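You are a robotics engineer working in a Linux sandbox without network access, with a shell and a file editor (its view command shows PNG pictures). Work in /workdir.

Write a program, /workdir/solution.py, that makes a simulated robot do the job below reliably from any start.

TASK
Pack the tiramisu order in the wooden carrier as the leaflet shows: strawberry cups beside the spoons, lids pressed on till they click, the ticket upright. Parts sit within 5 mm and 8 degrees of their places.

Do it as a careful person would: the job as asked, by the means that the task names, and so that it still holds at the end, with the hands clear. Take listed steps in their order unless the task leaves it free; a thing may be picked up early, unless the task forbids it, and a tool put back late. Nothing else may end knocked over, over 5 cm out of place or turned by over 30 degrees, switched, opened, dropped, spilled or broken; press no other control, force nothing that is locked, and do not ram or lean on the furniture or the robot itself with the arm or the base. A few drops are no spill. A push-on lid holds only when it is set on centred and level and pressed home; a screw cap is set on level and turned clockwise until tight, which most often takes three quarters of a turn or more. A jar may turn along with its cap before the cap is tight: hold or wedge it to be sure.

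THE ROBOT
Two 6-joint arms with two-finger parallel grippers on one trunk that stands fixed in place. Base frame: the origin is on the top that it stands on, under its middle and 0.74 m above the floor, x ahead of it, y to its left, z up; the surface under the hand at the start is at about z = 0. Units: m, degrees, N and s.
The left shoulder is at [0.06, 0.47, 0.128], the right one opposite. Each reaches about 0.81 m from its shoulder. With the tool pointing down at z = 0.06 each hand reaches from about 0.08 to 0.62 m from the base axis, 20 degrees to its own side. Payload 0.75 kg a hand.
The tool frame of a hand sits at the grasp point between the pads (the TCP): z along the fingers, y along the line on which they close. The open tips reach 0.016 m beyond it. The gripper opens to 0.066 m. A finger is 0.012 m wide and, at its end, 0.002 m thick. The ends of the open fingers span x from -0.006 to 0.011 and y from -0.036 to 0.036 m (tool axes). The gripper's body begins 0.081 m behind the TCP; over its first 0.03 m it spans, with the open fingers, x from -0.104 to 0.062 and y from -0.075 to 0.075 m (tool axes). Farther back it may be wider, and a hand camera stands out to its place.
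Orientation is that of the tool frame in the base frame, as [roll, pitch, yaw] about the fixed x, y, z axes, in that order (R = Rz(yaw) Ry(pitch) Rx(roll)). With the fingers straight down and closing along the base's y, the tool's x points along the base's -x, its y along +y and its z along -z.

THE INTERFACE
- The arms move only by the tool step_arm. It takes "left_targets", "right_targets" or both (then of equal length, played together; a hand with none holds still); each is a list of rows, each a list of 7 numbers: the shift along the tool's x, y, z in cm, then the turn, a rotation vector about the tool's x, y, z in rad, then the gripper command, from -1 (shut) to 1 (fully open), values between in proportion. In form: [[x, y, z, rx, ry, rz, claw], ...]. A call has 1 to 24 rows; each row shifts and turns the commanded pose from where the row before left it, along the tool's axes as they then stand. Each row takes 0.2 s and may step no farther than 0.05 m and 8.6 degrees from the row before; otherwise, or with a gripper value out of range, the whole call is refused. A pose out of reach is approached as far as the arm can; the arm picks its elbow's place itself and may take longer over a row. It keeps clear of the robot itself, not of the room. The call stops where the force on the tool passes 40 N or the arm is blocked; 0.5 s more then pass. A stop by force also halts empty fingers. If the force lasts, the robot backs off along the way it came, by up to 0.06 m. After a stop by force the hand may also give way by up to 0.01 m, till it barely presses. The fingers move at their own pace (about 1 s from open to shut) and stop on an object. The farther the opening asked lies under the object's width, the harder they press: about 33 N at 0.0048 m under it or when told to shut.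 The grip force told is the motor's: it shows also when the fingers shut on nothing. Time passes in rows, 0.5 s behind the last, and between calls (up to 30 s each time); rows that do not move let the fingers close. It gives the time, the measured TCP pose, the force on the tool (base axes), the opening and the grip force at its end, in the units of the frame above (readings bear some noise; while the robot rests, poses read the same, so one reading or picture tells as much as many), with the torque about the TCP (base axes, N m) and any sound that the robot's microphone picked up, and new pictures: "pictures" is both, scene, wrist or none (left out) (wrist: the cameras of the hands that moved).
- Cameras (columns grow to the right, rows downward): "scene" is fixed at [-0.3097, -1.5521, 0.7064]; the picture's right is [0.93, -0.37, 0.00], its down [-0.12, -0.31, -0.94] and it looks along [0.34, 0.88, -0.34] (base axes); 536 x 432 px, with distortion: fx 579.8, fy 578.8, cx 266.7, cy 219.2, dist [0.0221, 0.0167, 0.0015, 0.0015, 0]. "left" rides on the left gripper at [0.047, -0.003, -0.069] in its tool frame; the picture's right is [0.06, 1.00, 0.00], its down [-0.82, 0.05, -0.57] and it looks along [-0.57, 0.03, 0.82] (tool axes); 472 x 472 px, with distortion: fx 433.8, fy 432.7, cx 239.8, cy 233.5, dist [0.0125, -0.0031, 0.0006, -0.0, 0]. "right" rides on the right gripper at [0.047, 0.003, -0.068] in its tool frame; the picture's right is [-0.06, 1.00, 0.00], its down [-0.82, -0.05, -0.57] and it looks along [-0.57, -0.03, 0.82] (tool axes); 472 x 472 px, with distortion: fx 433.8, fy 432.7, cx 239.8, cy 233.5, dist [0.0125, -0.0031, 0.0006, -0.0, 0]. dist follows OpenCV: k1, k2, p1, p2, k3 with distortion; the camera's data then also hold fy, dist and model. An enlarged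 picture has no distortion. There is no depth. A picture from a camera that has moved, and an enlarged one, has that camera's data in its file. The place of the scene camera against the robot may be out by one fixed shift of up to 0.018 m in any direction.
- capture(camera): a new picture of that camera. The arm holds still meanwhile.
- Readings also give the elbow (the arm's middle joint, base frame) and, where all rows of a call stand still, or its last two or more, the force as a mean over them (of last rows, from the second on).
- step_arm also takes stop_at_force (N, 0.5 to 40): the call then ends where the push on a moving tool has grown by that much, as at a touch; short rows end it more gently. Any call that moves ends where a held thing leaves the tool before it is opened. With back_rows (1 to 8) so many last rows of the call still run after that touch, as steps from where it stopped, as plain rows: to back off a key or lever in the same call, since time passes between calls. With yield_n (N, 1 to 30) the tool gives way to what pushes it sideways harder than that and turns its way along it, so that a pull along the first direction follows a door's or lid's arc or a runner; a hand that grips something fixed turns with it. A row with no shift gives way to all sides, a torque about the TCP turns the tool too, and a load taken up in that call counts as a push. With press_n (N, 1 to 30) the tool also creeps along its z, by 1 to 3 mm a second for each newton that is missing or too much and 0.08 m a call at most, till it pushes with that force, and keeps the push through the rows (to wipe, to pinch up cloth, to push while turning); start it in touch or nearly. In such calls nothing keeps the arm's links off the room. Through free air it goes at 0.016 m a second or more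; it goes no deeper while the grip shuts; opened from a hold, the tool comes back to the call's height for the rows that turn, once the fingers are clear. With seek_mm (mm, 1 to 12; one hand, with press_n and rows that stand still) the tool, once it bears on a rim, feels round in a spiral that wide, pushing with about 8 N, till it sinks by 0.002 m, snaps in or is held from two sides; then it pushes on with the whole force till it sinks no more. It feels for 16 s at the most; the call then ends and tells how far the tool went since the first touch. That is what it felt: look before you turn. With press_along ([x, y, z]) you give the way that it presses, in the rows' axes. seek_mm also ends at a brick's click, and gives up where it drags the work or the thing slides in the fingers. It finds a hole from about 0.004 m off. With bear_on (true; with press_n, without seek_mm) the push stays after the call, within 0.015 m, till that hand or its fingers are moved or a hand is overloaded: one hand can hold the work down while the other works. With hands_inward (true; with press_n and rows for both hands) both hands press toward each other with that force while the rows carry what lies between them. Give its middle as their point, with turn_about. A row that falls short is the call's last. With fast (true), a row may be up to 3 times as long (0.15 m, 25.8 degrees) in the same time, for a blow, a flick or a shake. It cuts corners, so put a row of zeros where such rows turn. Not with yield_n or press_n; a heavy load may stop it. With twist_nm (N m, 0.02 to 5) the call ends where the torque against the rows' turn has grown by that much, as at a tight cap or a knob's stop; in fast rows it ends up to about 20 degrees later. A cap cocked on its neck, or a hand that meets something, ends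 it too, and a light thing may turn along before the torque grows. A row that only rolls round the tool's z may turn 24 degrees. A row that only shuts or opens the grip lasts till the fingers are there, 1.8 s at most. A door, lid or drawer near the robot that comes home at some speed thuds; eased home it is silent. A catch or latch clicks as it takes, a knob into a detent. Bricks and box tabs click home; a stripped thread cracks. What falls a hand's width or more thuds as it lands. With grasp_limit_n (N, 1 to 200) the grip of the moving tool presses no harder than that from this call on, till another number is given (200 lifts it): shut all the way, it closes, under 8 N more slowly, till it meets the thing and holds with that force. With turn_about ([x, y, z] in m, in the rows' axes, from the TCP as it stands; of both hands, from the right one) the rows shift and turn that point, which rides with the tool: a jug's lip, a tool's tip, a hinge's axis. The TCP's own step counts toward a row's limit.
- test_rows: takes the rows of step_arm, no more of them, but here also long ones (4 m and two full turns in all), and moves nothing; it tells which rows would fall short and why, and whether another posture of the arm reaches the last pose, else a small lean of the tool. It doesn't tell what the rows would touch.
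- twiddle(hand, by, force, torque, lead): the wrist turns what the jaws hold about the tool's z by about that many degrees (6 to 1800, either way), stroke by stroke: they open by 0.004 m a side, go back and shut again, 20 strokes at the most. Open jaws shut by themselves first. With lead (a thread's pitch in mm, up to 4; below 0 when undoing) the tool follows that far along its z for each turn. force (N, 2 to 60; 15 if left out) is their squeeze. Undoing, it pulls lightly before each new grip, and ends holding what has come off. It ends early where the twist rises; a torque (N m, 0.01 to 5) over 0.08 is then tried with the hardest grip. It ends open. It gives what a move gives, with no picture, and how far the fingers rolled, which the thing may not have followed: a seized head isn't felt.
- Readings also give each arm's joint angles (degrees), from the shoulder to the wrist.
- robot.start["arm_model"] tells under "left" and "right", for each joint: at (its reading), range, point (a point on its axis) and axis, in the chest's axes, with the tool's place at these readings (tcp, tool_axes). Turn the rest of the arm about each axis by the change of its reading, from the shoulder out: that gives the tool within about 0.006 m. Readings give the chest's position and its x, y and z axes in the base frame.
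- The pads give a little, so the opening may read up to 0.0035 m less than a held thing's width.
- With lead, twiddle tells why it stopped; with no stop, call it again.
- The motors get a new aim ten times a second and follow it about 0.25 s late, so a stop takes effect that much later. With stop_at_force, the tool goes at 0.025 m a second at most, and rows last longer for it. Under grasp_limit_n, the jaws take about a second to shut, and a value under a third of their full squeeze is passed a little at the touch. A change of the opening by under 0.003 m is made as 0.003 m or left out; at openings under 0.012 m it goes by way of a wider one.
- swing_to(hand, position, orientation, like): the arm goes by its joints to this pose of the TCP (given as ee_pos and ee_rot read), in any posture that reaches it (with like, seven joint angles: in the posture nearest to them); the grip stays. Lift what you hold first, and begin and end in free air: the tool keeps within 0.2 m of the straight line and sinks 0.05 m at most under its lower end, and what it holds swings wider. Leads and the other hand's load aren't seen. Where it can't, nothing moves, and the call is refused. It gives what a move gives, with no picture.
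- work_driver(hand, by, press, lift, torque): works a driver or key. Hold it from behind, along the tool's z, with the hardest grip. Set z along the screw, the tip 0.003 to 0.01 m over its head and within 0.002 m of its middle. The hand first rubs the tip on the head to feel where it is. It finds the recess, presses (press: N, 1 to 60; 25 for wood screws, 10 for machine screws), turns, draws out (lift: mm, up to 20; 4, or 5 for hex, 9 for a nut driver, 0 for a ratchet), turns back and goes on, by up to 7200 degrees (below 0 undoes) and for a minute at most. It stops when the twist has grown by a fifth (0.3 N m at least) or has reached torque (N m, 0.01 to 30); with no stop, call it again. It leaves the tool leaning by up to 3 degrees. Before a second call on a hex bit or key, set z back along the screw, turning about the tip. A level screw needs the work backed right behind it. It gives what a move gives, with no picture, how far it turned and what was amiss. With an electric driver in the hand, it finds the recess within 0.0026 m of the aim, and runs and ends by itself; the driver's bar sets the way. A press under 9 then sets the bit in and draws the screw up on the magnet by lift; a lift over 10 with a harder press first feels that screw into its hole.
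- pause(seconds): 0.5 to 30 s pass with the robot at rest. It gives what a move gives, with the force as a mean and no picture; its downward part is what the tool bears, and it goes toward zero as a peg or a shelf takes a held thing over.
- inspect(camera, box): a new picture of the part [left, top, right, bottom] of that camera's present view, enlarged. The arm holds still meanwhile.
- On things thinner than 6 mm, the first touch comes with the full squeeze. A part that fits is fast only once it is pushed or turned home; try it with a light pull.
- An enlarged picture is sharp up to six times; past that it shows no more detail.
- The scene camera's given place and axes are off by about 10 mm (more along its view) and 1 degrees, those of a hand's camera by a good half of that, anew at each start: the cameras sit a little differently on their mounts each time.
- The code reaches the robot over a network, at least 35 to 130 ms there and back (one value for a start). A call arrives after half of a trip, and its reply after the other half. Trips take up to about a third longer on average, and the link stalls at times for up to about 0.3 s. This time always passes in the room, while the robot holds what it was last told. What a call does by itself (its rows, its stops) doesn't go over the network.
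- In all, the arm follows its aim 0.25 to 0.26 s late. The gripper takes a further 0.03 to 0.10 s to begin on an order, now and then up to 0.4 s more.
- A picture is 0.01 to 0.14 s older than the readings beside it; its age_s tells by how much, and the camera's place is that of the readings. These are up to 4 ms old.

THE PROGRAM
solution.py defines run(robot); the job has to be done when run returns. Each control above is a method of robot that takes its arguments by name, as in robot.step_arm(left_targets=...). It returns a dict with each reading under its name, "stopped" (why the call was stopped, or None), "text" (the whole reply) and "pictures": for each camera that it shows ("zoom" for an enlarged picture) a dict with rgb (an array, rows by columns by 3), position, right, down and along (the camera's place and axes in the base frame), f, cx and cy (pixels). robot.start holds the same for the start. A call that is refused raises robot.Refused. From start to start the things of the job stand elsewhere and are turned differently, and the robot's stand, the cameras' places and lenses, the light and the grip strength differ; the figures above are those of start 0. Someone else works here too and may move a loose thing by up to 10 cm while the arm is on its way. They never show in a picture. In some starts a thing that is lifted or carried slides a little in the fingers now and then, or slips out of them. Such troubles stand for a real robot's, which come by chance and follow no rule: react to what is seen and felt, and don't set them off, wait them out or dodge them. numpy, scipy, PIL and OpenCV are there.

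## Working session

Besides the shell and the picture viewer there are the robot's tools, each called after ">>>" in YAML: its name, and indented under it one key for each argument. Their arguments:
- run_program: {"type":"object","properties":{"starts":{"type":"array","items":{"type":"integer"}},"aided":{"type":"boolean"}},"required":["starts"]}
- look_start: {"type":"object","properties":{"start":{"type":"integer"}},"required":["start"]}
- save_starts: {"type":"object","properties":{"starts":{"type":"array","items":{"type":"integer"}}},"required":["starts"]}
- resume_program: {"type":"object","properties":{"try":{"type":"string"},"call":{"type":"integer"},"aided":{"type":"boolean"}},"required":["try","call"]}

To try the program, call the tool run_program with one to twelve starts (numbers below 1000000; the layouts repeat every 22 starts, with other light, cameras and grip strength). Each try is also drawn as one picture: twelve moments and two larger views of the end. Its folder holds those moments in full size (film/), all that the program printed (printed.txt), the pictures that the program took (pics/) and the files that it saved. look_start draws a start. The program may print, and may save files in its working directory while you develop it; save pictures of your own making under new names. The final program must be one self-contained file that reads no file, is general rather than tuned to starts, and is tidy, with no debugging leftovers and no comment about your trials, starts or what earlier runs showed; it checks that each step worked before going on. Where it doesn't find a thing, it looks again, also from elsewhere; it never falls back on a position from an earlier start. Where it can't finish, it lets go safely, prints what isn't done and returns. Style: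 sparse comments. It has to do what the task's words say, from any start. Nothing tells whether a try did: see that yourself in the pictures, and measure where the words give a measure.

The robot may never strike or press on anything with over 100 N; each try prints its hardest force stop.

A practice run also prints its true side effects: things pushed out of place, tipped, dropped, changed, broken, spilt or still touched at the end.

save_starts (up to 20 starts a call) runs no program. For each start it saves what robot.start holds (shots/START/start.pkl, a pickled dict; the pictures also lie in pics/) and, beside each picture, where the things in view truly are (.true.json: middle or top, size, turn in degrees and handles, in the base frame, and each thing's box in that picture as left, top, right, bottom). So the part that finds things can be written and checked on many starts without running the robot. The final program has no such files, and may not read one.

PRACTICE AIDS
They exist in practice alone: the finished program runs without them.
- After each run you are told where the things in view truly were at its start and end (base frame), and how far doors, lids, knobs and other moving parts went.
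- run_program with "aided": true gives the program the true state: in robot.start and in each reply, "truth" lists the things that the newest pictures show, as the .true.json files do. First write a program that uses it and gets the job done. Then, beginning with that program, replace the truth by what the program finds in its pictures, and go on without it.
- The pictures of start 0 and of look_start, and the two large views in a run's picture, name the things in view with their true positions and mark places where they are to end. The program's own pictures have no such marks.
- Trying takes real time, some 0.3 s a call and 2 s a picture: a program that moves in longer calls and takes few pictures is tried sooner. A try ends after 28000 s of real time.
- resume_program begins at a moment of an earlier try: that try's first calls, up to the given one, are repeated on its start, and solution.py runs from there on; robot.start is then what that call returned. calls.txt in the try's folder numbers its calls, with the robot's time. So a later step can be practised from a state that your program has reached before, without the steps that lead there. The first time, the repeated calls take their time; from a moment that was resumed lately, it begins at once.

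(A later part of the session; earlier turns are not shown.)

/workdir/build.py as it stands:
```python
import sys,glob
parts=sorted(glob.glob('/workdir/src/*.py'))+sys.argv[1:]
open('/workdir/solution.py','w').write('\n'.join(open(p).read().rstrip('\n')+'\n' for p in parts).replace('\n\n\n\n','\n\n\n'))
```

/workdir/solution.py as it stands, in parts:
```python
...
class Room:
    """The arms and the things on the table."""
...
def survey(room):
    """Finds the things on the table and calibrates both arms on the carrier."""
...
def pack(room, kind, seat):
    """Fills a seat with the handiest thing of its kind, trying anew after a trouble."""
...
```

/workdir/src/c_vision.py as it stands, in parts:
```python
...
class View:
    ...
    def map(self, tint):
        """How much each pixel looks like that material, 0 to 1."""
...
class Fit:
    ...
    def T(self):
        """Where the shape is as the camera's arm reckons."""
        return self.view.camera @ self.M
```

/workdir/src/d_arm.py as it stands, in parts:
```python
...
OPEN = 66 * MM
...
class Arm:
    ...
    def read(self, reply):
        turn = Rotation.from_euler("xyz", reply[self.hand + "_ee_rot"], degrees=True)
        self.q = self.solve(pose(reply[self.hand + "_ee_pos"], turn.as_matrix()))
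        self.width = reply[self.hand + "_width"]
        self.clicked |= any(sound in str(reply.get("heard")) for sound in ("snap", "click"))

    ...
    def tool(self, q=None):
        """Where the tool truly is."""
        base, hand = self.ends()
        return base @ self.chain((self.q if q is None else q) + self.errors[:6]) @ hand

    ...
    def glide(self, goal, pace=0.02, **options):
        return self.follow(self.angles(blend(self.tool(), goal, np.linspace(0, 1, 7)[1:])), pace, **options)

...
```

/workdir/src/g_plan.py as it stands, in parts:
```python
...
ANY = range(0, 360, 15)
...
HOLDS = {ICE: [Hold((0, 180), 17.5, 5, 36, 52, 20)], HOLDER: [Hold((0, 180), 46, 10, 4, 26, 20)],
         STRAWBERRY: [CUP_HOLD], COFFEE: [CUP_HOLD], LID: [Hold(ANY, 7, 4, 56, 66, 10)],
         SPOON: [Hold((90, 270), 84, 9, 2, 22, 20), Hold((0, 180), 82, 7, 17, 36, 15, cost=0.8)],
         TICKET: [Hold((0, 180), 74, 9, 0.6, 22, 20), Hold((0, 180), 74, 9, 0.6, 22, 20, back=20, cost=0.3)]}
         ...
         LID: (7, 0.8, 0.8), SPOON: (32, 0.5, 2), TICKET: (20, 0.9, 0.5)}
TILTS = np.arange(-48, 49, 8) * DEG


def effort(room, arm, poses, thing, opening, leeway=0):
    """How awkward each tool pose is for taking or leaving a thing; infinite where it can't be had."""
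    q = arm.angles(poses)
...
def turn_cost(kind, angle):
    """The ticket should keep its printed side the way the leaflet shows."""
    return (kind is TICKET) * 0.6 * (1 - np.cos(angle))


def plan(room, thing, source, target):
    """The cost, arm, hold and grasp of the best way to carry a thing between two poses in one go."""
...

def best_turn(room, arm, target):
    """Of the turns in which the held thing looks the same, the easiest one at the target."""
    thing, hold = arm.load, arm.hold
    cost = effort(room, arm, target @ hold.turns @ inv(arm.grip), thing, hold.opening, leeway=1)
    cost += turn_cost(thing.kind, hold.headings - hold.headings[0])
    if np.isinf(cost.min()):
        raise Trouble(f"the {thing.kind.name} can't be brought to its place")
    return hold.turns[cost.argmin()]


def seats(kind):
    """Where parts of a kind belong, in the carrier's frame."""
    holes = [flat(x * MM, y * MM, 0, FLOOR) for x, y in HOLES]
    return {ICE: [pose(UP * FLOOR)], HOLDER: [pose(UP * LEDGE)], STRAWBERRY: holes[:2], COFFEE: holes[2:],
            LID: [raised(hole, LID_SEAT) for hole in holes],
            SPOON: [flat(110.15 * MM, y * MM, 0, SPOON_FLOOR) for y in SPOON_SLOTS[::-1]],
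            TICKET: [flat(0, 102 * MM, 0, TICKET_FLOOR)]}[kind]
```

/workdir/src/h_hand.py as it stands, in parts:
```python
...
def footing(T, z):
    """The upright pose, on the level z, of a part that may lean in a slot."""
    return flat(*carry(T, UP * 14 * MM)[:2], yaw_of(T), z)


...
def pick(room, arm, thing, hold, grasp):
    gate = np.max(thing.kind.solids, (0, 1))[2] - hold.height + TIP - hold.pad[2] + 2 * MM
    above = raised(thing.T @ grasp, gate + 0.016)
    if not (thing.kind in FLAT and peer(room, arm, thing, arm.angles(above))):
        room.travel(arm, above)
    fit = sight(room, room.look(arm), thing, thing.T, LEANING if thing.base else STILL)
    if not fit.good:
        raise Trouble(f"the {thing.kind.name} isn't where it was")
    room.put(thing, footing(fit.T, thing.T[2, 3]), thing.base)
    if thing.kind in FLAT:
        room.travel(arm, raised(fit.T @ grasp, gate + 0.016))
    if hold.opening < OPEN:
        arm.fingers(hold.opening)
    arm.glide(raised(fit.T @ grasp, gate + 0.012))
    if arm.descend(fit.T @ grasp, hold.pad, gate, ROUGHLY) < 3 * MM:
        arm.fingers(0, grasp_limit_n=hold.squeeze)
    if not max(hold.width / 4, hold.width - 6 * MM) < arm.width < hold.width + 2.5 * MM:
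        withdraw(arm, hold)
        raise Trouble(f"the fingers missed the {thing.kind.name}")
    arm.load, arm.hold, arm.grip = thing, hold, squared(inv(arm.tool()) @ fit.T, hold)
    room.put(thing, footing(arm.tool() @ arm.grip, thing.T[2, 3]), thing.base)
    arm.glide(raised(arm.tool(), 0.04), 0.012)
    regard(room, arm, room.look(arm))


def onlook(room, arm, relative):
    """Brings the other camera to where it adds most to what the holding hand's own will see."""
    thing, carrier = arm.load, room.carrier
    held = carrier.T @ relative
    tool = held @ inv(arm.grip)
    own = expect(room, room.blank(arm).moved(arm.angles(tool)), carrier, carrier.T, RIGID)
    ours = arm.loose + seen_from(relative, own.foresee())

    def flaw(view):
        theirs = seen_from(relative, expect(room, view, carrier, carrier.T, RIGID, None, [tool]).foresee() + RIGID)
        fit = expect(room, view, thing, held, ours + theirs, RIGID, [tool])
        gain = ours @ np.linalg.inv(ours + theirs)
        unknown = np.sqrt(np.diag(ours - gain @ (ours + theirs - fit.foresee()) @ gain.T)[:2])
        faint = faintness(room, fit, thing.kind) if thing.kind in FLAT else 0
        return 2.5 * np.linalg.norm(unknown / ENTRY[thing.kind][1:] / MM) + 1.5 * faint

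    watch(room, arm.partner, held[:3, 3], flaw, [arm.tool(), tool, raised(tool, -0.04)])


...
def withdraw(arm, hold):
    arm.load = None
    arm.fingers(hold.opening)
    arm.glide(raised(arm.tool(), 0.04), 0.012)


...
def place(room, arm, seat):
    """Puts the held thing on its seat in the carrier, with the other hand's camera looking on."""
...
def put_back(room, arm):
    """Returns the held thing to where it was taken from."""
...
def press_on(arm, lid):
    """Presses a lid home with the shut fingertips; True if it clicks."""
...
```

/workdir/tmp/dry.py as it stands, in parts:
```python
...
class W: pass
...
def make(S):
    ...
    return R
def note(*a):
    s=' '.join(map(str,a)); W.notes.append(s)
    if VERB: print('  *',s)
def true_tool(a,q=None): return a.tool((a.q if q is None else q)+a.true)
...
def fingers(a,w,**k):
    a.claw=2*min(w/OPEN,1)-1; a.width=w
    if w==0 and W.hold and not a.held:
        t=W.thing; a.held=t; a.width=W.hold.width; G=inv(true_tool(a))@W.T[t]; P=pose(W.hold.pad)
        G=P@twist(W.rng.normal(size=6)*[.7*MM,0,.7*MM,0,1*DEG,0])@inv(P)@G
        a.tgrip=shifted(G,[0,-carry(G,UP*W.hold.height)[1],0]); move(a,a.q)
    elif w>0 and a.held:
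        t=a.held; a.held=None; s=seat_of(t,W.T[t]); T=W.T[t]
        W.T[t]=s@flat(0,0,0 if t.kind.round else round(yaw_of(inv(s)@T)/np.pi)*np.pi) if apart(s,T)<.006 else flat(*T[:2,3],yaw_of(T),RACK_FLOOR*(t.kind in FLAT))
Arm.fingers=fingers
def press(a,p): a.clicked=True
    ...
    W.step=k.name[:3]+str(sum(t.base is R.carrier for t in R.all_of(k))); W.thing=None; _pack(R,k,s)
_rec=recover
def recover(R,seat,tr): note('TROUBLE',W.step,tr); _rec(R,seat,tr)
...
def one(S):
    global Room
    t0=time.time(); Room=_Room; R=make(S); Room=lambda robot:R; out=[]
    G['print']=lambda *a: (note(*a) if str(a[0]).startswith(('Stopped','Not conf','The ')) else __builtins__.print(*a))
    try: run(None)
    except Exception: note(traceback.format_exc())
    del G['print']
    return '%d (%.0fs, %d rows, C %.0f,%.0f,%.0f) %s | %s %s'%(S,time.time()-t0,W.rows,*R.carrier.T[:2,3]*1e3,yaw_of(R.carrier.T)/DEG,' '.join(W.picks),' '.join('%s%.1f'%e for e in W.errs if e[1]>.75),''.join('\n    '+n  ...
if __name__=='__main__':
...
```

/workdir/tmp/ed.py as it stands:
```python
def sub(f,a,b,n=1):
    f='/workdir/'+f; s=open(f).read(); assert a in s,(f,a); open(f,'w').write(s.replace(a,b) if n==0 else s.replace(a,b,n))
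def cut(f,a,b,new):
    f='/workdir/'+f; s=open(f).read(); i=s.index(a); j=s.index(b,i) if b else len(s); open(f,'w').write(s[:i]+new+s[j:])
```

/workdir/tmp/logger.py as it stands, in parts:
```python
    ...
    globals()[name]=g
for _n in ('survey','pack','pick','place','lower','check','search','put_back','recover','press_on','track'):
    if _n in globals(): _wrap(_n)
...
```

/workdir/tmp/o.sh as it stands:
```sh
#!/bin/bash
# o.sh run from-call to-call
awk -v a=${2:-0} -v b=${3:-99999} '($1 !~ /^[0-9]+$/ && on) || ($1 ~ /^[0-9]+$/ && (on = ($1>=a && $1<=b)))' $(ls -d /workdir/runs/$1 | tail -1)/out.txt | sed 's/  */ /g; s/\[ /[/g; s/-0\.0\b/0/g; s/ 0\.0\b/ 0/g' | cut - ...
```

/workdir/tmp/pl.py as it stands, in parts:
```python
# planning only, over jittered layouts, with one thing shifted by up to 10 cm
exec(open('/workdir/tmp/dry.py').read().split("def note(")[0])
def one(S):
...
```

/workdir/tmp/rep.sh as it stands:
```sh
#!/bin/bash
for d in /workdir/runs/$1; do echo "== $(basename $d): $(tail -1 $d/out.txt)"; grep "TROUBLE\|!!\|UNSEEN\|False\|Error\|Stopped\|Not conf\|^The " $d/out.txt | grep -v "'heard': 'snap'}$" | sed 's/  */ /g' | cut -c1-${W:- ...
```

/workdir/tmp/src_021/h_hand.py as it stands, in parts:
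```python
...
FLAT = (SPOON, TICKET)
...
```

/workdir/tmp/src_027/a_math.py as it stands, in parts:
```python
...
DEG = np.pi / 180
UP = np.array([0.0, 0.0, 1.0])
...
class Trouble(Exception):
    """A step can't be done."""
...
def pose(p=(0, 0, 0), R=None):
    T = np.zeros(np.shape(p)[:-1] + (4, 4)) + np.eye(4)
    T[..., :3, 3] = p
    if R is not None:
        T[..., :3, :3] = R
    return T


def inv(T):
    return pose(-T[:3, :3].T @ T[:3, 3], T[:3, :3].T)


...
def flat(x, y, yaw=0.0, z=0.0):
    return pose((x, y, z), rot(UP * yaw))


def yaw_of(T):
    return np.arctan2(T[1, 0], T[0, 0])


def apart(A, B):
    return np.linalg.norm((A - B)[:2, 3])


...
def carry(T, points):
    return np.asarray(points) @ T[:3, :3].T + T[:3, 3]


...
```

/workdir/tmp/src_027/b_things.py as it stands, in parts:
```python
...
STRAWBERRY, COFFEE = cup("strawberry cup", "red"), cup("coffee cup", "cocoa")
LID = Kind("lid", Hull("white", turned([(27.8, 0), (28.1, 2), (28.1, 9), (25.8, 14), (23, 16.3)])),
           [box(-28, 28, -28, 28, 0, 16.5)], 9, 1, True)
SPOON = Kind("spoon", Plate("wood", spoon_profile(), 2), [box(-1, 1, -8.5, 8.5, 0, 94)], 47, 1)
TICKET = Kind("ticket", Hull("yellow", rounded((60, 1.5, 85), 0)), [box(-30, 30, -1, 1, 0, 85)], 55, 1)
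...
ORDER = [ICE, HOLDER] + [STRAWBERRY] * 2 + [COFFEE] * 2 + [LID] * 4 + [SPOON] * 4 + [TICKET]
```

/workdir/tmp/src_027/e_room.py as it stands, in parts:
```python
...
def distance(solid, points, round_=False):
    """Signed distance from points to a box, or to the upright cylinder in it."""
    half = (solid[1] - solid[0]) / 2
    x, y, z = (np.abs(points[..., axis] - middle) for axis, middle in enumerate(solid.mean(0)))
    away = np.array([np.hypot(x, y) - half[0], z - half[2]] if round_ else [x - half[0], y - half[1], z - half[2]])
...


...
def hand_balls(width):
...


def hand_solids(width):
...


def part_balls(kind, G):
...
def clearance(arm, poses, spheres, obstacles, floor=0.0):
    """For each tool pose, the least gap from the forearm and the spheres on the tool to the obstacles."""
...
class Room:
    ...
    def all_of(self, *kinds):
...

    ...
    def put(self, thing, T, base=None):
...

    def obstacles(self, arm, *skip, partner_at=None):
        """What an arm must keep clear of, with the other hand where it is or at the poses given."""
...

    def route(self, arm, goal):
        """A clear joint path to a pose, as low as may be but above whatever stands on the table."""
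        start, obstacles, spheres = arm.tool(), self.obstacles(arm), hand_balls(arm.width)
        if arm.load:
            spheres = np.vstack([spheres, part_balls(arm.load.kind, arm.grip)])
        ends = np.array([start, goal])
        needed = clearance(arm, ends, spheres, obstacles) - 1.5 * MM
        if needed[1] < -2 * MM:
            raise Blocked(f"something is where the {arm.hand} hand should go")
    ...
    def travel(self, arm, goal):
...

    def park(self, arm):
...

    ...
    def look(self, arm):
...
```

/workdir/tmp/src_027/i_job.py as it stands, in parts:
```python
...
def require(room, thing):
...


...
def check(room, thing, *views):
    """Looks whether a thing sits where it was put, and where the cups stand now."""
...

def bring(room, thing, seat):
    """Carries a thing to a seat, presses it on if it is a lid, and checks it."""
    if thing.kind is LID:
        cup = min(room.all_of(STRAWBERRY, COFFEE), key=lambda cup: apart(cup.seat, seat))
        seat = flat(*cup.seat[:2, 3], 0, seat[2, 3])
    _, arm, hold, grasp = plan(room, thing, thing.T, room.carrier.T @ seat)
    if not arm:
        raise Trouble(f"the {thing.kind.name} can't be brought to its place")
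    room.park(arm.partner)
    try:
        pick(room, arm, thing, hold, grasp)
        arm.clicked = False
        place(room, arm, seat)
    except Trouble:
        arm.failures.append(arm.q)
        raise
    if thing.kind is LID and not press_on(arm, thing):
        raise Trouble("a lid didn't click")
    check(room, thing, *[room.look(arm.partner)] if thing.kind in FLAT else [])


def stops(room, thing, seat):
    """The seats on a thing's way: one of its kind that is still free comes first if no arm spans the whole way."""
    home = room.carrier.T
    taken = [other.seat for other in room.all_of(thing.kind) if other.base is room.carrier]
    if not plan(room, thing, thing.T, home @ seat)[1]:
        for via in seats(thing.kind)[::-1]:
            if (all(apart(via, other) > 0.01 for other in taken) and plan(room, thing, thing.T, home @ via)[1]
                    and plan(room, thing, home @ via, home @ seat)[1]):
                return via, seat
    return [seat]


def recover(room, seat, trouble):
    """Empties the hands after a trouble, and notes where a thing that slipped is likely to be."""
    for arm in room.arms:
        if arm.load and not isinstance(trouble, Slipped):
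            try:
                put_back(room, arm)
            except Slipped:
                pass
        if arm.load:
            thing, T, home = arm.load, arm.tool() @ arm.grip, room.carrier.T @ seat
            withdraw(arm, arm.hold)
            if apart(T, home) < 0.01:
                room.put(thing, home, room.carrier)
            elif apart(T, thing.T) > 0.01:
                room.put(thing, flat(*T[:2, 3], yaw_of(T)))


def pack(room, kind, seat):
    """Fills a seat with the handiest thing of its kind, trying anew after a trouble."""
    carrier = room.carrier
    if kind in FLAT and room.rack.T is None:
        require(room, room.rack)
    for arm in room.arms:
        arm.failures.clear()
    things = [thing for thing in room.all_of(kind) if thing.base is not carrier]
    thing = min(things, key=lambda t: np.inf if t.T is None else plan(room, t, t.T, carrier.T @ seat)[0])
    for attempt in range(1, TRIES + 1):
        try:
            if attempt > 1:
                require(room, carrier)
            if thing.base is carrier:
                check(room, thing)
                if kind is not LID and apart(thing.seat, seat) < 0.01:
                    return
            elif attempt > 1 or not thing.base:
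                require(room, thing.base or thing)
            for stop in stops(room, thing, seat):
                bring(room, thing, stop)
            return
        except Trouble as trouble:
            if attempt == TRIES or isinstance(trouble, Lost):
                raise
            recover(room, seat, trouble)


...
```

```bash
cd /workdir; cp -r src tmp/src_028b; cat > tmp/e1.py <<'EOF'
exec(open('/workdir/tmp/ed.py').read())
sub('src/g_plan.py','''TILTS = np.arange(-48, 49, 8) * DEG
''','''TILTS = np.arange(-48, 49, 8) * DEG
# where one arm may leave a thing for the other, or hold it out
SPOTS = [flat(x, y) for x in np.arange(0.1, 0.55, 0.04) for y in np.arange(-0.16, 0.17, 0.04)]
MEETINGS = np.array([flat(x, y, yaw * DEG, 0.12) for x in (0.22, 0.3, 0.38) for y in (-0.08, 0, 0.08) for yaw in ANY])
''')
sub('src/g_plan.py','''def best_turn(''','''def plan_handover(room, thing, hold, target):
    """The giving arm and its grasp, where it holds the thing out, and the other arm's grasp."""
    grasps, options = np.vstack([hold.grasps(tilt * DEG) for tilt in range(24, 65, 8)]), []

    def ways(arm, ends):
        costs = np.min([effort(room, arm, end @ grasps, thing, hold.opening) + extra for end, extra in ends], axis=0)
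        return [(grasp, cost + effort(room, arm, MEETINGS @ grasp, thing, hold.opening))
                for grasp, cost in zip(grasps, costs) if cost < np.inf]

    for giver in room.arms:
        ends = zip(target @ hold.turns, turn_cost(thing.kind, hold.headings))
        for (first, a), (second, b) in itertools.product(ways(giver, [(thing.T, 0)]), ways(giver.partner, ends)):
            meeting = MEETINGS[np.argmin(a + b)]
            passing = pose(np.outer(np.linspace(-0.04, 0.04, 5), UP)) @ meeting @ second
            gap = clearance(giver.partner, passing, hand_balls(OPEN), [(hand_solids(OPEN), False, meeting @ first)])
            if gap.min() > 0.01 and min(a + b) < np.inf:
                options.append((min(a + b) - 30 * gap.min(), giver, first, meeting, second))
    if not options:
        raise Trouble(f"the {thing.kind.name} can't be brought to its place")
    return min(options, key=lambda option: option[0])[1:]


def best_turn(''')
EOF
python3 tmp/e1.py; cat > tmp/tk.py <<'EOF'
exec(open('/workdir/tmp/dry.py').read().split("def note(")[0])
for S in map(int,sys.argv[1:]):
    R=make(S)
    for kind in dict.fromkeys(ORDER[:-1]):
        for t,seat in zip(R.all_of(kind),seats(kind)): R.put(t,R.carrier.T@seat,R.carrier)
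    t=R.all_of(TICKET)[0]; target=R.carrier.T@seats(TICKET)[0]
    t0=time.time()
    try:
        g,a,m,b=plan_handover(R,t,HOLDS[TICKET][1],target)
        gap=clearance(g.partner,(m@b)[None],hand_balls(OPEN),[(hand_solids(OPEN),False,m@a)])
        print(S,'C %.0f,%.0f,%.0f'%(*R.carrier.T[:2,3]*1e3,yaw_of(R.carrier.T)/DEG),plan(R,t,t.T,target)[0],g.hand,np.arccos(-a[2,2])/DEG,np.arccos(-b[2,2])/DEG,m[:2,3],yaw_of(m)/DEG,gap*1e3,effort(R,g,(t.T@a)[None],t,.022),effort(R,g.partner,target@HOLDS[TICKET][1].turns@b,t,.022),'%.1fs'%(time.time()-t0))
    except Trouble as e: print(S,e)
EOF
cat tmp/dev.py; export OMP_NUM_THREADS=1; python3 tmp/tk.py 72 105 106 120 123 127 0 1 2 3 4 5 6 7 8 9
```

```text
import sys,pickle,glob,json,os,time
G=globals()
for f in sorted(glob.glob('/workdir/src/*.py')): exec(compile(open(f).read(),f,'exec'),G)
np.set_printoptions(suppress=True,precision=2,linewidth=200)
def wrap(a): return (a+np.pi)%(2*np.pi)-np.pi
U=np.repeat([1000,1/DEG],3)
def draw(fit,im=None,scale=2):
    if im is None: im=cv2.resize(fit.view.rgb.astype(np.uint8),None,fx=scale,fy=scale,interpolation=cv2.INTER_CUBIC)
    p,uv,n,k=fit.outline()
    for a,kk in zip(uv,k): cv2.circle(im,tuple(((a+.5)*scale*16-8).round().astype(int)),int(10*scale**.5),[(0,255,0),(0,255,255),(255,0,255)][kk],-1,cv2.LINE_AA,4)
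    return im
def show(ims,cols=2,out='/workdir/tmp/m.png',size=None):
    ims=[cv2.resize(i,(size,size),interpolation=cv2.INTER_AREA) if size else i for i in ims]
    while len(ims)%cols: ims.append(ims[0]*0)
    cv2.imwrite(out,np.vstack([np.hstack(ims[i:i+cols]) for i in range(0,len(ims),cols)])[...,::-1])
def fat(r):
    r=dict(r); r['pictures']={k:{**p,'rgb':cv2.imdecode(p['rgb'],1)} for k,p in r.get('pictures',{}).items()}; return r
def load(run):
    d=glob.glob(f'/workdir/runs/{run}')[0]; L=pickle.load(open(d+'/log.pkl','rb'))
    class Rb: start=fat(L[0][2])
    R=Room(Rb); V=[]
    for i,(n,k,r) in enumerate(L):
        for a in R.arms:
            if a.hand+'_ee_pos' in r: a.read(r)
            if i and a.hand in r['pictures']: v=View(fat(r)['pictures'][a.hand],a); v.i=i; V.append(v)
    for a in R.arms: find_mount(a,[v for v in V if v.arm is a][:6])
    for v in V: v.develop()
    R.truth=json.load(open(d+'/truth.json')) if os.path.exists(d+'/truth.json') else None
    return R,V,L
def truthT(t):
    n=t['name']; T=flat(*t['centre'][:2],t['yaw']*DEG)
    if 'carrier' in n: T=T@pose((-.01,-.007,0))
    if 'spoon' in n or 'ticket' in n: T=raised(T,.006)
    return T
NAMES={'carrier':'carrier','ice pack':'ice','pot holder':'holder','strawberry cup':'straw','coffee cup':'coffee','lid':'lid','spoon':'spoon','ticket':'ticket'}
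def layout(S):
    class Rb: start=pickle.load(open(f'/workdir/shots/{S}/start.pkl','rb'))
    R=Room(Rb); tr={}
    for f in sorted(glob.glob(f'/workdir/shots/{S}/pics/*.true.json')):
        for t in json.load(open(f))['things']: tr[(t['name'],tuple(t['centre']))]=t
    tr=list(tr.values())
    for th in R.things:
        c=[t for t in tr if NAMES.get(th.kind.name,'??') in t['name']]
        if c: th.T=truthT(c[0]); tr.remove(c[0])
    tk=R.all_of(TICKET)[0].T; R.rack.T=flat(round(tk[0,3],2),tk[1,3]+.0855)
    x=R.rack.T[0,3]; R.leaflet.T=flat(x+.032,R.rack.T[1,3]-.35)@pose((-.005,0,0),about(1,27*DEG))
    for a in R.arms: a.q=a.angles(outlook(a,*PARKED))
    return R
72 C 298,-15,-177 inf left 48.00000000000002 40.000000000000014 [0.22 0.  ] -90.00000000000001 [14.95] [0.27] [0.2  0.27] 0.4s
105 C 388,-14,177 inf left 48.00000000000002 40.000000000000014 [0.22 0.  ] -90.00000000000001 [14.95] [0.26] [0.19  inf] 0.4s
106 C 292,-20,-165 inf left 48.00000000000002 40.000000000000014 [0.22 0.  ] -90.00000000000001 [14.95] [0.26] [0.19  inf] 0.4s
120 C 303,7,-159 inf left 48.00000000000002 40.000000000000014 [0.22 0.  ] -90.00000000000001 [14.95] [0.26] [0.18  inf] 0.4s
123 C 374,66,-161 inf left 48.00000000000002 40.000000000000014 [0.22 0.  ] -90.00000000000001 [14.95] [0.27] [0.17  inf] 0.5s
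127 C 394,-31,-100 inf left 48.00000000000002 40.000000000000014 [0.22 0.  ] -90.00000000000001 [14.95] [0.26] [0.17  inf] 0.4s
0 C 325,58,-90 0.05456618469594045 left 48.00000000000002 40.000000000000014 [0.22 0.  ] -90.00000000000001 [14.95] [0.27] [0.23  inf] 0.6s
1 C 369,76,-175 0.38031604527241486 left 48.00000000000002 40.000000000000014 [0.22 0.  ] -90.00000000000001 [14.95] [0.27] [0.19  inf] 0.6s
2 C 340,81,-90 0.056045390411380014 left 40.000000000000014 48.00000000000002 [0.22 0.  ] -90.00000000000001 [14.74] [0.21] [0.34  inf] 0.4s
3 C 290,-22,-88 0.1794592153071708 left 48.00000000000002 40.000000000000014 [0.22 0.  ] -90.00000000000001 [14.95] [0.27] [0.18  inf] 0.4s
4 C 274,67,150 0.13982007854167802 left 32.0 56.000000000000014 [0.22 0.  ] 105.0 [15.05] [0.2] [0.35  inf] 0.4s
5 C 303,80,101 0.08417232994654529 left 32.0 56.000000000000014 [0.22 0.  ] 105.0 [15.05] [0.21] [0.41  inf] 0.4s
6 C 310,1,45 0.09745818410616634 left 32.0 56.000000000000014 [0.22 0.  ] 105.0 [15.05] [0.2] [0.44  inf] 0.4s
7 C 309,101,-92 0.040221767330691764 left 48.00000000000002 40.000000000000014 [0.22 0.  ] -90.00000000000001 [14.95] [0.27] [0.31  inf] 0.4s
8 C 310,77,-84 0.033636671643670756 left 48.00000000000002 40.000000000000014 [0.22 0.  ] -90.00000000000001 [14.95] [0.28] [0.29  inf] 0.5s
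9 C 331,80,178 0.21077781416464655 left 48.00000000000002 40.000000000000014 [0.22 0.  ] -90.00000000000001 [14.95] [0.27] [0.2 inf] 0.6s
```

```bash
cd /workdir; cat > tmp/e2.py <<'EOF'
exec(open('/workdir/tmp/ed.py').read())
sub('src/h_hand.py','''    room.put(thing, footing(arm.tool() @ arm.grip, thing.T[2, 3]), thing.base)
    arm.glide(''','''    room.put(thing, footing(arm.tool() @ arm.grip, thing.T[2, 3]), thing.base)
    if arm.partner.load is thing:
        withdraw(arm.partner, hold)
        room.park(arm.partner)
    arm.glide(''')
sub('src/h_hand.py','''def onlook(''','''def hand_over(room, thing, target):
    """Takes the ticket with one hand and passes it to the other, whose arm it returns."""
    hold = HOLDS[TICKET][1]
    giver, first, meeting, second = plan_handover(room, thing, hold, target)
    room.park(giver.partner)
    pick(room, giver, thing, hold, first)
    room.travel(giver, meeting @ inv(giver.grip))
    origin, thing.T = thing.T, giver.tool() @ giver.grip
    try:
        pick(room, giver.partner, thing, hold, second)
    finally:
        room.put(thing, origin, thing.base)
    return giver.partner


def onlook(''')
cut('src/i_job.py','def bring(','def recover(','''def bring(room, thing, seat):
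    """Carries a thing to a seat, presses it on if it is a lid, and checks it."""
    if thing.kind is LID:
        cup = min(room.all_of(STRAWBERRY, COFFEE), key=lambda cup: apart(cup.seat, seat))
        seat = flat(*cup.seat[:2, 3], 0, seat[2, 3])
    _, arm, hold, grasp = plan(room, thing, thing.T, room.carrier.T @ seat)
    if not arm and thing.kind is not TICKET:
        relay(room, thing, seat)
        _, arm, hold, grasp = plan(room, thing, thing.T, room.carrier.T @ seat)
    try:
        if arm:
            pick(room, arm, thing, hold, grasp)
        else:
            arm = hand_over(room, thing, room.carrier.T @ seat)
        arm.clicked = False
        place(room, arm, seat)
    except Trouble:
        arm.failures.append(arm.q)
        raise
    if thing.kind is LID and not press_on(arm, thing):
        raise Trouble("a lid didn't click")
    check(room, thing, *[room.look(arm.partner)] if thing.kind in FLAT else [])


''')
EOF
echo
```

```text
(no output)
```

```bash
cd /workdir; cat > tmp/e2.py <<'EOF'
exec(open('/workdir/tmp/ed.py').read())
sub('src/h_hand.py','''    room.put(thing, footing(arm.tool() @ arm.grip, thing.T[2, 3]), thing.base)
    arm.glide(''','''    room.put(thing, footing(arm.tool() @ arm.grip, thing.T[2, 3]), thing.base)
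    if arm.partner.load is thing:
        withdraw(arm.partner, hold)
        room.park(arm.partner)
    arm.glide(''')
sub('src/h_hand.py','''def onlook(''','''def hand_over(room, ticket, target):
    """Takes the ticket with one hand and passes it to the other, whose arm it returns."""
    hold = HOLDS[TICKET][1]
    giver, first, meeting, second = plan_handover(room, ticket, hold, target)
    room.park(giver.partner)
    pick(room, giver, ticket, hold, first)
    room.travel(giver, meeting @ inv(giver.grip))
    origin, ticket.T = ticket.T, giver.tool() @ giver.grip
    try:
        pick(room, giver.partner, ticket, hold, second)
    finally:
        room.put(ticket, origin, ticket.base)
    return giver.partner


def take(room, thing, target):
    """Gets a thing into a hand that can bring it to a pose, and returns that arm."""
    _, arm, hold, grasp = plan(room, thing, thing.T, target)
    if not arm and thing.kind is TICKET:
        return hand_over(room, thing, target)
    if not arm:
        raise Trouble(f"the {thing.kind.name} can't be brought to its place")
    room.park(arm.partner)
    pick(room, arm, thing, hold, grasp)
    return arm


def onlook(''')
cut('src/i_job.py','''    _, arm, hold, grasp = plan(room, thing, thing.T, room.carrier.T @ seat)''','''    if thing.kind is LID and not press_on''','''    arm = take(room, thing, room.carrier.T @ seat)
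    arm.clicked = False
    place(room, arm, seat)
''')
cut('src/i_job.py','def stops(','def recover(','''def relay(room, thing, target):
    """Moves a thing to where the other arm can go on with it: a spoon to a free slot, others to a free spot."""
    home, spoon = room.carrier.T, thing.kind is SPOON
    stops = home @ seats(SPOON) if spoon else SPOTS @ flat(0, 0, yaw_of(thing.T))
    stops = [T for T in stops if room.vacant(thing, T, *[room.carrier] * spoon)]
    costs = [plan(room, thing, thing.T, T)[0] + plan(room, thing, T, target)[0] for T in stops]
    if min(costs, default=np.inf) == np.inf:
        return
    stop = stops[np.argmin(costs)]
    if spoon:
        return bring(room, thing, inv(home) @ stop)
    arm = take(room, thing, stop)
    room.put(thing, stop)
    put_back(room, arm)
    require(room, thing)


''')
sub('src/i_job.py','''    for arm in room.arms:
        if arm.load and not isinstance(trouble, Slipped):''','''    for arm in room.arms:
        arm.failures.append(arm.q)
        if arm.load and not isinstance(trouble, Slipped):''')
sub('src/i_job.py','''            for stop in stops(room, thing, seat):
                bring(room, thing, stop)
            return
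''','''            if kind is not TICKET and not plan(room, thing, thing.T, carrier.T @ seat)[1]:
                relay(room, thing, carrier.T @ seat)
            return bring(room, thing, seat)
''')
sub('src/e_room.py','''    def route(self''','''    def vacant(self, thing, T, *skip):
        """Whether a thing would stand clear of all else at a pose."""
        spheres = part_balls(thing.kind, T)
        return all((distance(solid, carry(inv(P), spheres[:, :3]), round_) - spheres[:, 3]).min() > 0.012
                   for solids, round_, P in self.obstacles(self.left, thing, *skip, partner_at=[]) for solid in solids)

    def route(self''')
sub('src/g_plan.py','SPOTS = [flat(x, y) for x in np.arange(0.1, 0.55, 0.04) for y in np.arange(-0.16, 0.17, 0.04)]','SPOTS = np.array([flat(x, y) for x in np.arange(0.1, 0.55, 0.04) for y in np.arange(-0.2, 0.21, 0.04)])')
# dry run: two hands may hold one thing
sub('tmp/dry.py','''        t=a.held; a.held=None; s=seat_of''','''        t=a.held; a.held=None
        if a.partner.held is t: return
        s=seat_of''')
sub('tmp/dry.py','''    if w==0 and W.hold and not a.held:
''','''    if w==0 and W.hold and not a.held:
        if a.partner.held: note('handover miss',(inv(true_tool(a))@W.T[W.thing]@pose(W.hold.height*UP))[:3,3]*1e3)
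''')
sub('tmp/dry.py','''_rec=recover''','''_relay=relay
def relay(R,t,T):
    t0=time.time(); A=t.T; _relay(R,t,T); note('relay',W.step,A[:2,3],t.T[:2,3],'%.0fs'%(time.time()-t0))
_rec=recover''')
EOF
python3 tmp/e2.py; python3 build.py; python3 tmp/undef.py; export OMP_NUM_THREADS=1; timeout 570 python3 tmp/dry.py 72 105 106 120 123 127 60 101 129 22
```

```text
undefined set()
used once []
long []
72 (20s, 1938 rows, C 298,-14,-178) l+0 l+0 r+0 r+16 r+0 r+8 r+0 r+0 r-8 r-16 l+8 l+0 l+0 l+0 l+48e r+40e |  
    handover miss [-10.72   0.52  20.59]
105 (19s, 1953 rows, C 389,-14,177) l-16 l-24 r+0 r+16 r+8 r+24 r+0 r+16 r+8 r-24 l+16 l+8 l+0 l+0 l+48e r+40e |  
    handover miss [-11.76   0.27  21.56]
106 (21s, 1979 rows, C 291,-19,-165) l+0 l+0 r+0 r+0 r+0 r+8 r+0 r+0 r+0 r-24 l+16 l+8 l+0 l+0 l+48e r+40e |  
    handover miss [-11.87  -0.31  22.3 ]
120 (20s, 1918 rows, C 302,5,-159) l+0 l+0 r+0 r+0 r+0 r+16 r+0 r+0 r+0 r+16 l+16 l+8 l+0 l+0 l+48e r+40e |  
    handover miss [-11.68  -0.08  21.9 ]
123 (21s, 2057 rows, C 374,66,-161) l+0 l+0 r+8 l+24 l+16 r+40 r+8 r+24 r+24 r+40 l+8 l+0 l+0 l+0 l+48e r+40e |  
    handover miss [-11.84  -0.24  22.26]
127 (23s, 2080 rows, C 394,-32,-100) l-16 l+24 r+0 r+0 r+24 r+16 r+0 r+0 r+24 r-16 l+40e r+0 l+40e r+0 l+48e l+40e l+48e r+40e |  
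    relay spo0 [0.5  0.25] [ 0.32 -0.13] 2s
    relay spo1 [0.5  0.29] [ 0.32 -0.13] 2s
    handover miss [-11.41  -0.09  21.89]
60 (30s, 2083 rows, C 280,147,-84) l+0 l+0 l+40 r+24 l+0 l+16 r-40 r+16 r-8 l+0 r+40 l+0 l+0 l+0 l+0 l+0 |  
    relay lid2 [ 0.28 -0.29] [ 0.14 -0.  ] 9s
101 (30s, 2089 rows, C 398,86,-99) l+0 l+0 l+24 r+16 l+0 l+40 r-32 r+16 r+0 l+0 r+40 l+32 l+24 l+16 l+8 l+32 |  
    relay lid2 [ 0.32 -0.37] [0.18 0.  ] 11s
129 (29s, 2132 rows, C 350,122,-131) l-8 l+0 r+24 r-40 l+16 l+32 r+24 r+32 r+40 r-8 l+0 l+8 l+0 l+0 l+0 l+24 |  
    relay lid3 [ 0.23 -0.41] [0.18 0.  ] 10s
22 (19s, 1981 rows, C 308,65,-100) l+0 l+0 r+8 r+0 l-8 l+32 r+8 r+0 r+40 r-24 l+24 l+16 l+8 l+0 l+8 |  
```

```bash
cd /workdir; cat > tmp/t_hand.py <<'EOF'
_plan=plan
def plan(room,thing,s,t): return (np.inf,None,None,None) if thing.kind is TICKET else _plan(room,thing,s,t)
def run(robot):
    room=Room(robot); survey(room)
    pack(room,TICKET,seats(TICKET)[0])
    for kind in (LID,COFFEE):
        thing=room.all_of(kind)[0]; require(room,thing); relay(room,thing,room.carrier.T@seats(kind)[0])
    for arm in room.arms: room.park(arm)
EOF
sed -i "s/'recover','press_on','track')/'recover','press_on','track','hand_over','relay')/" tmp/logger.py; python3 build.py tmp/t_hand.py tmp/logger.py; python3 -c "import ast;ast.parse(open('solution.py').read())"
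```

```text
(no output)
```

>>> run_program:
  starts: [1,4]
  aided: true

```text
start 1: the program ran to its end; ended at 291 s after 189 calls; force stops 0; side effects: none; picture: runs/029_start1/film.png
truly, at the start (base frame, m): wooden dessert carrier middle [0.36, 0.068, 0.02], turned -175.0 degrees; ice pack middle [0.268, 0.539, 0.012], turned -97.0 degrees; card pot holder middle [0.271, 0.315, 0.029], turned -103.0 degrees; coffee tiramisu cup middle [0.14, -0.035, 0.03], turned -154.0 degrees; strawberry tiramisu cup middle [0.187, -0.237, 0.03], turned 122.0 degrees; coffee tiramisu cup middle [0.331, -0.115, 0.03], turned 14.0 degrees; strawberry tiramisu cup middle [0.304, -0.22, 0.03], turned 91.0 degrees; wooden dessert spoon middle [0.503, 0.465, 0.053], turned -90.0 degrees; wooden dessert spoon middle [0.503, 0.425, 0.053], turned -90.0 degrees; wooden dessert spoon middle [0.497, 0.385, 0.053], turned -90.0 degrees; wooden dessert spoon middle [0.503, 0.345, 0.053], turned -90.0 degrees; order ticket middle [0.502, 0.265, 0.049], turned -90.0 degrees; domed lid middle [0.24, -0.374, 0.008], turned 111.0 degrees; domed lid middle [0.367, -0.368, 0.008], turned 106.0 degrees; domed lid middle [0.447, -0.129, 0.008], turned 115.0 degrees; domed lid middle [0.422, -0.229, 0.008], turned -13.0 degrees
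truly, at the end (base frame, m): wooden dessert carrier middle [0.36, 0.068, 0.02], turned -175.0 degrees; ice pack middle [0.268, 0.539, 0.012], turned -97.0 degrees; card pot holder middle [0.271, 0.315, 0.029], turned -103.0 degrees; coffee tiramisu cup middle [0.176, -0.003, 0.03], turned -153.0 degrees; strawberry tiramisu cup middle [0.187, -0.237, 0.03], turned 122.0 degrees; coffee tiramisu cup middle [0.331, -0.115, 0.03], turned 14.0 degrees; strawberry tiramisu cup middle [0.304, -0.22, 0.03], turned 91.0 degrees; wooden dessert spoon middle [0.503, 0.345, 0.053], turned -90.0 degrees; order ticket middle [0.376, -0.027, 0.063], turned -175.0 degrees; domed lid middle [0.137, -0.162, 0.008], turned 156.0 degrees; domed lid middle [0.367, -0.368, 0.008], turned 106.0 degrees; domed lid middle [0.447, -0.129, 0.008], turned 115.0 degrees; domed lid middle [0.422, -0.229, 0.008], turned -13.0 degrees

start 4: the program ran to its end; ended at 299 s after 190 calls; force stops 0; side effects: none; picture: runs/029_start4/film.png
truly, at the start (base frame, m): wooden dessert carrier middle [0.261, 0.065, 0.02], turned 150.0 degrees; ice pack middle [0.4, 0.549, 0.012], turned -124.0 degrees; card pot holder middle [0.358, 0.335, 0.029], turned -93.0 degrees; coffee tiramisu cup middle [0.281, -0.172, 0.03], turned 110.0 degrees; coffee tiramisu cup middle [0.38, -0.139, 0.03], turned -16.0 degrees; strawberry tiramisu cup middle [0.379, -0.244, 0.03], turned 12.0 degrees; wooden dessert spoon middle [0.502, 0.465, 0.053], turned -90.0 degrees; wooden dessert spoon middle [0.502, 0.425, 0.053], turned -90.0 degrees; wooden dessert spoon middle [0.497, 0.385, 0.053], turned -90.0 degrees; wooden dessert spoon middle [0.502, 0.345, 0.053], turned -90.0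 degrees; order ticket middle [0.501, 0.265, 0.049], turned -90.0 degrees; domed lid middle [0.183, -0.365, 0.008], turned -7.0 degrees; domed lid middle [0.385, -0.353, 0.008], turned 87.0 degrees; domed lid middle [0.468, -0.106, 0.008], turned -124.0 degrees; domed lid middle [0.478, -0.218, 0.008], turned -90.0 degrees; leaflet middle [0.628, -0.045, 0.133], turned -91.0 degrees
truly, at the end (base frame, m): wooden dessert carrier middle [0.261, 0.065, 0.02], turned 150.0 degrees; ice pack middle [0.4, 0.549, 0.012], turned -124.0 degrees; card pot holder middle [0.358, 0.335, 0.029], turned -93.0 degrees; coffee tiramisu cup middle [0.174, -0.082, 0.03], turned 126.0 degrees; strawberry tiramisu cup middle [0.191, -0.209, 0.03], turned 34.0 degrees; coffee tiramisu cup middle [0.38, -0.139, 0.03], turned -16.0 degrees; strawberry tiramisu cup middle [0.379, -0.244, 0.03], turned 12.0 degrees; wooden dessert spoon middle [0.502, 0.465, 0.053], turned -90.0 degrees; wooden dessert spoon middle [0.502, 0.425, 0.053], turned -90.0 degrees; wooden dessert spoon middle [0.497, 0.385, 0.053], turned -90.0 degrees; wooden dessert spoon middle [0.502, 0.345, 0.053], turned -90.0 degrees; order ticket middle [0.221, -0.023, 0.063], turned 150.0 degrees; domed lid middle [0.183, -0.365, 0.008], turned -7.0 degrees; domed lid middle [0.385, -0.353, 0.008], turned 87.0 degrees; domed lid middle [0.468, -0.106, 0.008], turned -124.0 degrees; domed lid middle [0.455, 0.001, 0.008], turned -90.0 degrees
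```

```bash
cd /workdir; W=230 bash tmp/o.sh 029_start1 55 130; echo; bash tmp/rep.sh '029*'; ls runs/029_start1 runs/029_start1/pics | head -80 | tr '\n' ' '
```

```text
 61 112 descend gate 22: 35.6/0.4 27.3/1.1 24.2/0.7 21.5/0.6 20.0/0.5 18.0/0.5 14.1/0.4 10.9/0.6 6.1/0.7 -0.1/1.6 [-0.2 0 -0.1]
 62 113 shut 0.6 F 20.3
 65 119 pick right ticket tilt 56 w1
 67 123 fit#218 r ticket OK 0.96/0.96 80 [1.7 -1.1 0.2 -0.1 -0.3 0] tru [2.8 0.7 0.6] y-0 t0
 78 136 descend gate 22: 34.0/0.9 25.0/0.7 22.2/0.5 20.3/0.5 17.0/0.6 14.3/0.7 9.8/0.4 3.8/1.5 -0.7/1.4 [0.2 0.1 0.3]
 79 137 shut 0.6 F 28.0
 88 158 fit#219 l carrie OK 1.00/1.00 131 [0.0 -0.7 0.1 0.1 0 0] tru [2.8 2.3 0.1] y-0 t0
 91 159 fit#220 l carrie OK 1.00/1.00 131 [0.0 -0.6 0.1 0.1 0 0] tru [2.8 2.4 0.1] y-0 t0
 91 159 fit#221 r carrie OK 1.00/1.00 24 [0 0.5 -0.2 0 0 -0.1] tru [2.9 1.6 -0.2] y-0 t0
 91 159 fit#222 l ticket OK 1.00/1.00 82 [0.5 -0.9 3.1 -0.1 -0.4 -0.2] tru [3.3 2.5 0.9] y0 t1
 104 172 descend gate 20: 39.0/1.8 31.4/1.2 25.7/0.7 24.8/0.6 24.6/0.5 23.7/0.2 21.9/1.5 21.5/1.4 21.1/0.2 20.7/1.0 20.5/1.2 20.5/1.2 20.5/1.6!3 20.5/1.8!4 [-0.2 0.5 -0.4]
 105 174 lower -> False
 107 174 fit#223 l carrie OK 0.89/0.89 117 [0.4 0.3 0 0.1 0 -0.1] tru [2.5 1.8 0] y-0 t0
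 107 174 fit#224 r carrie OK 0.73/0.73 24 [-0.2 1.2 -0.3 0.1 0 -0.1] tru [2.9 0.8 -0.3] y-0 t0
 107 174 fit#225 l ticket OK 1.00/1.00 81 [0.7 -0.6 0.3 -0.1 -0.5 -0.2] tru [2.6 2.0 0.7] y-0 t1
 118 185 descend gate 20: 26.8/1.9!-3 28.3/0.2 26.2/0.7 25.9/1.2 24.6/0.2 22.2/0.5 20.2/0.8 17.3/0.6 14.4/0.5 11.7/0.6 7.0/0.7 0.6/1.8 [0.5 -0.2 0.1]
 120 185 fit#226 l carrie OK 0.97/0.97 83 [0.3 0.3 0.2 0.1 0 -0.1] tru [2.4 1.7 0.2] y-0 t0
 120 185 fit#227 r carrie OK 0.89/0.89 32 [-0.2 1.7 0 0 0 -0.1] tru [2.9 0.2 0] y-0 t0
 120 185 fit#228 l ticket OK 1.00/1.00 49 [0.3 -0.1 0.4 0 -0.2 -0.1] tru [3.0 2.2 0.7] y-0 t1
 120 185 lower -> True
 123 188 check ticket 
 123 188 fit#229 l carrie OK 1.00/1.00 86 [0.1 0.3 0.2 0.1 0 -0.1] tru [2.5 1.6 0.2] y-0 t0
 123 188 fit#230 l ticket OK 0.98/0.98 63 [1.2 0 0.1 -1.0 0.2 -0.8] tru [3.0 1.9 0] y-1 t0
 123 188 search lid
 127 197 fit#231 r lid OK 1.00/1.00 96 [-0.6 -0.3 0.6 0 0.1 -0.1] tru [3.8 0.8 0.9] y-111 t0
 127 197 fit#232 r lid OK 1.00/1.00 96 [0.1 -0.3 0.2 0.1 0 -0.1] tru [5.0 0 0.5] y-106 t0
 127 197 search -> True
 127 197 relay lid 
 127 197 pick right lid tilt 0 w56
 129 205 fit#233 r lid OK 1.00/1.00 96 [-0.1 0.3 0.8 0 0 -0.2] tru [3.6 1.1 1.0] y-111 t0

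== 029_start1:  189   291 end, real 229 s
 105 174 lower -> False
== 029_start4:  190   299 end, real 235 s
 102 173 lower -> False
runs/029_start1: calls.txt film film.png fits.pkl log.pkl out.txt pics printed.txt solution.py states.pkl  runs/029_start1/pics: 000_left.json 000_left.png 000_right.json 000_right.png 000_scene.json 000_scene.png 004_left.json 004_left.png 006_left.json 006_left.png 008_left.json 008_left.png 011_left.json 011_left.png 013_left.json 013_left.png 016_left.json 016_left.png 018_right.json 018_right.png 021_right.json 021_right.png 023_right.json 023_right.png 025_right.json 025_right.png 028_right.json 028_right.png 030_right.json 030_right.png 033_right.json 033_right.png 035_right.json 035_right.png 038_right.json 038_right.png 040_right.json 040_right.png 043_right.json 043_right.png 047_left.json 047_left.png 050_left.json 050_left.png 052_left.json 052_left.png 055_left.json 055_left.png 057_left.json 057_left.png 062_left.json 062_left.png 080_left.json 080_left.png 084_right.json 084_right.png 105_right.json 105_right.png 109_left.json 109_left.png 111_right.json 111_right.png 112_left.json 112_left.png 128_right.json 128_right.png 129_left.json 
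```

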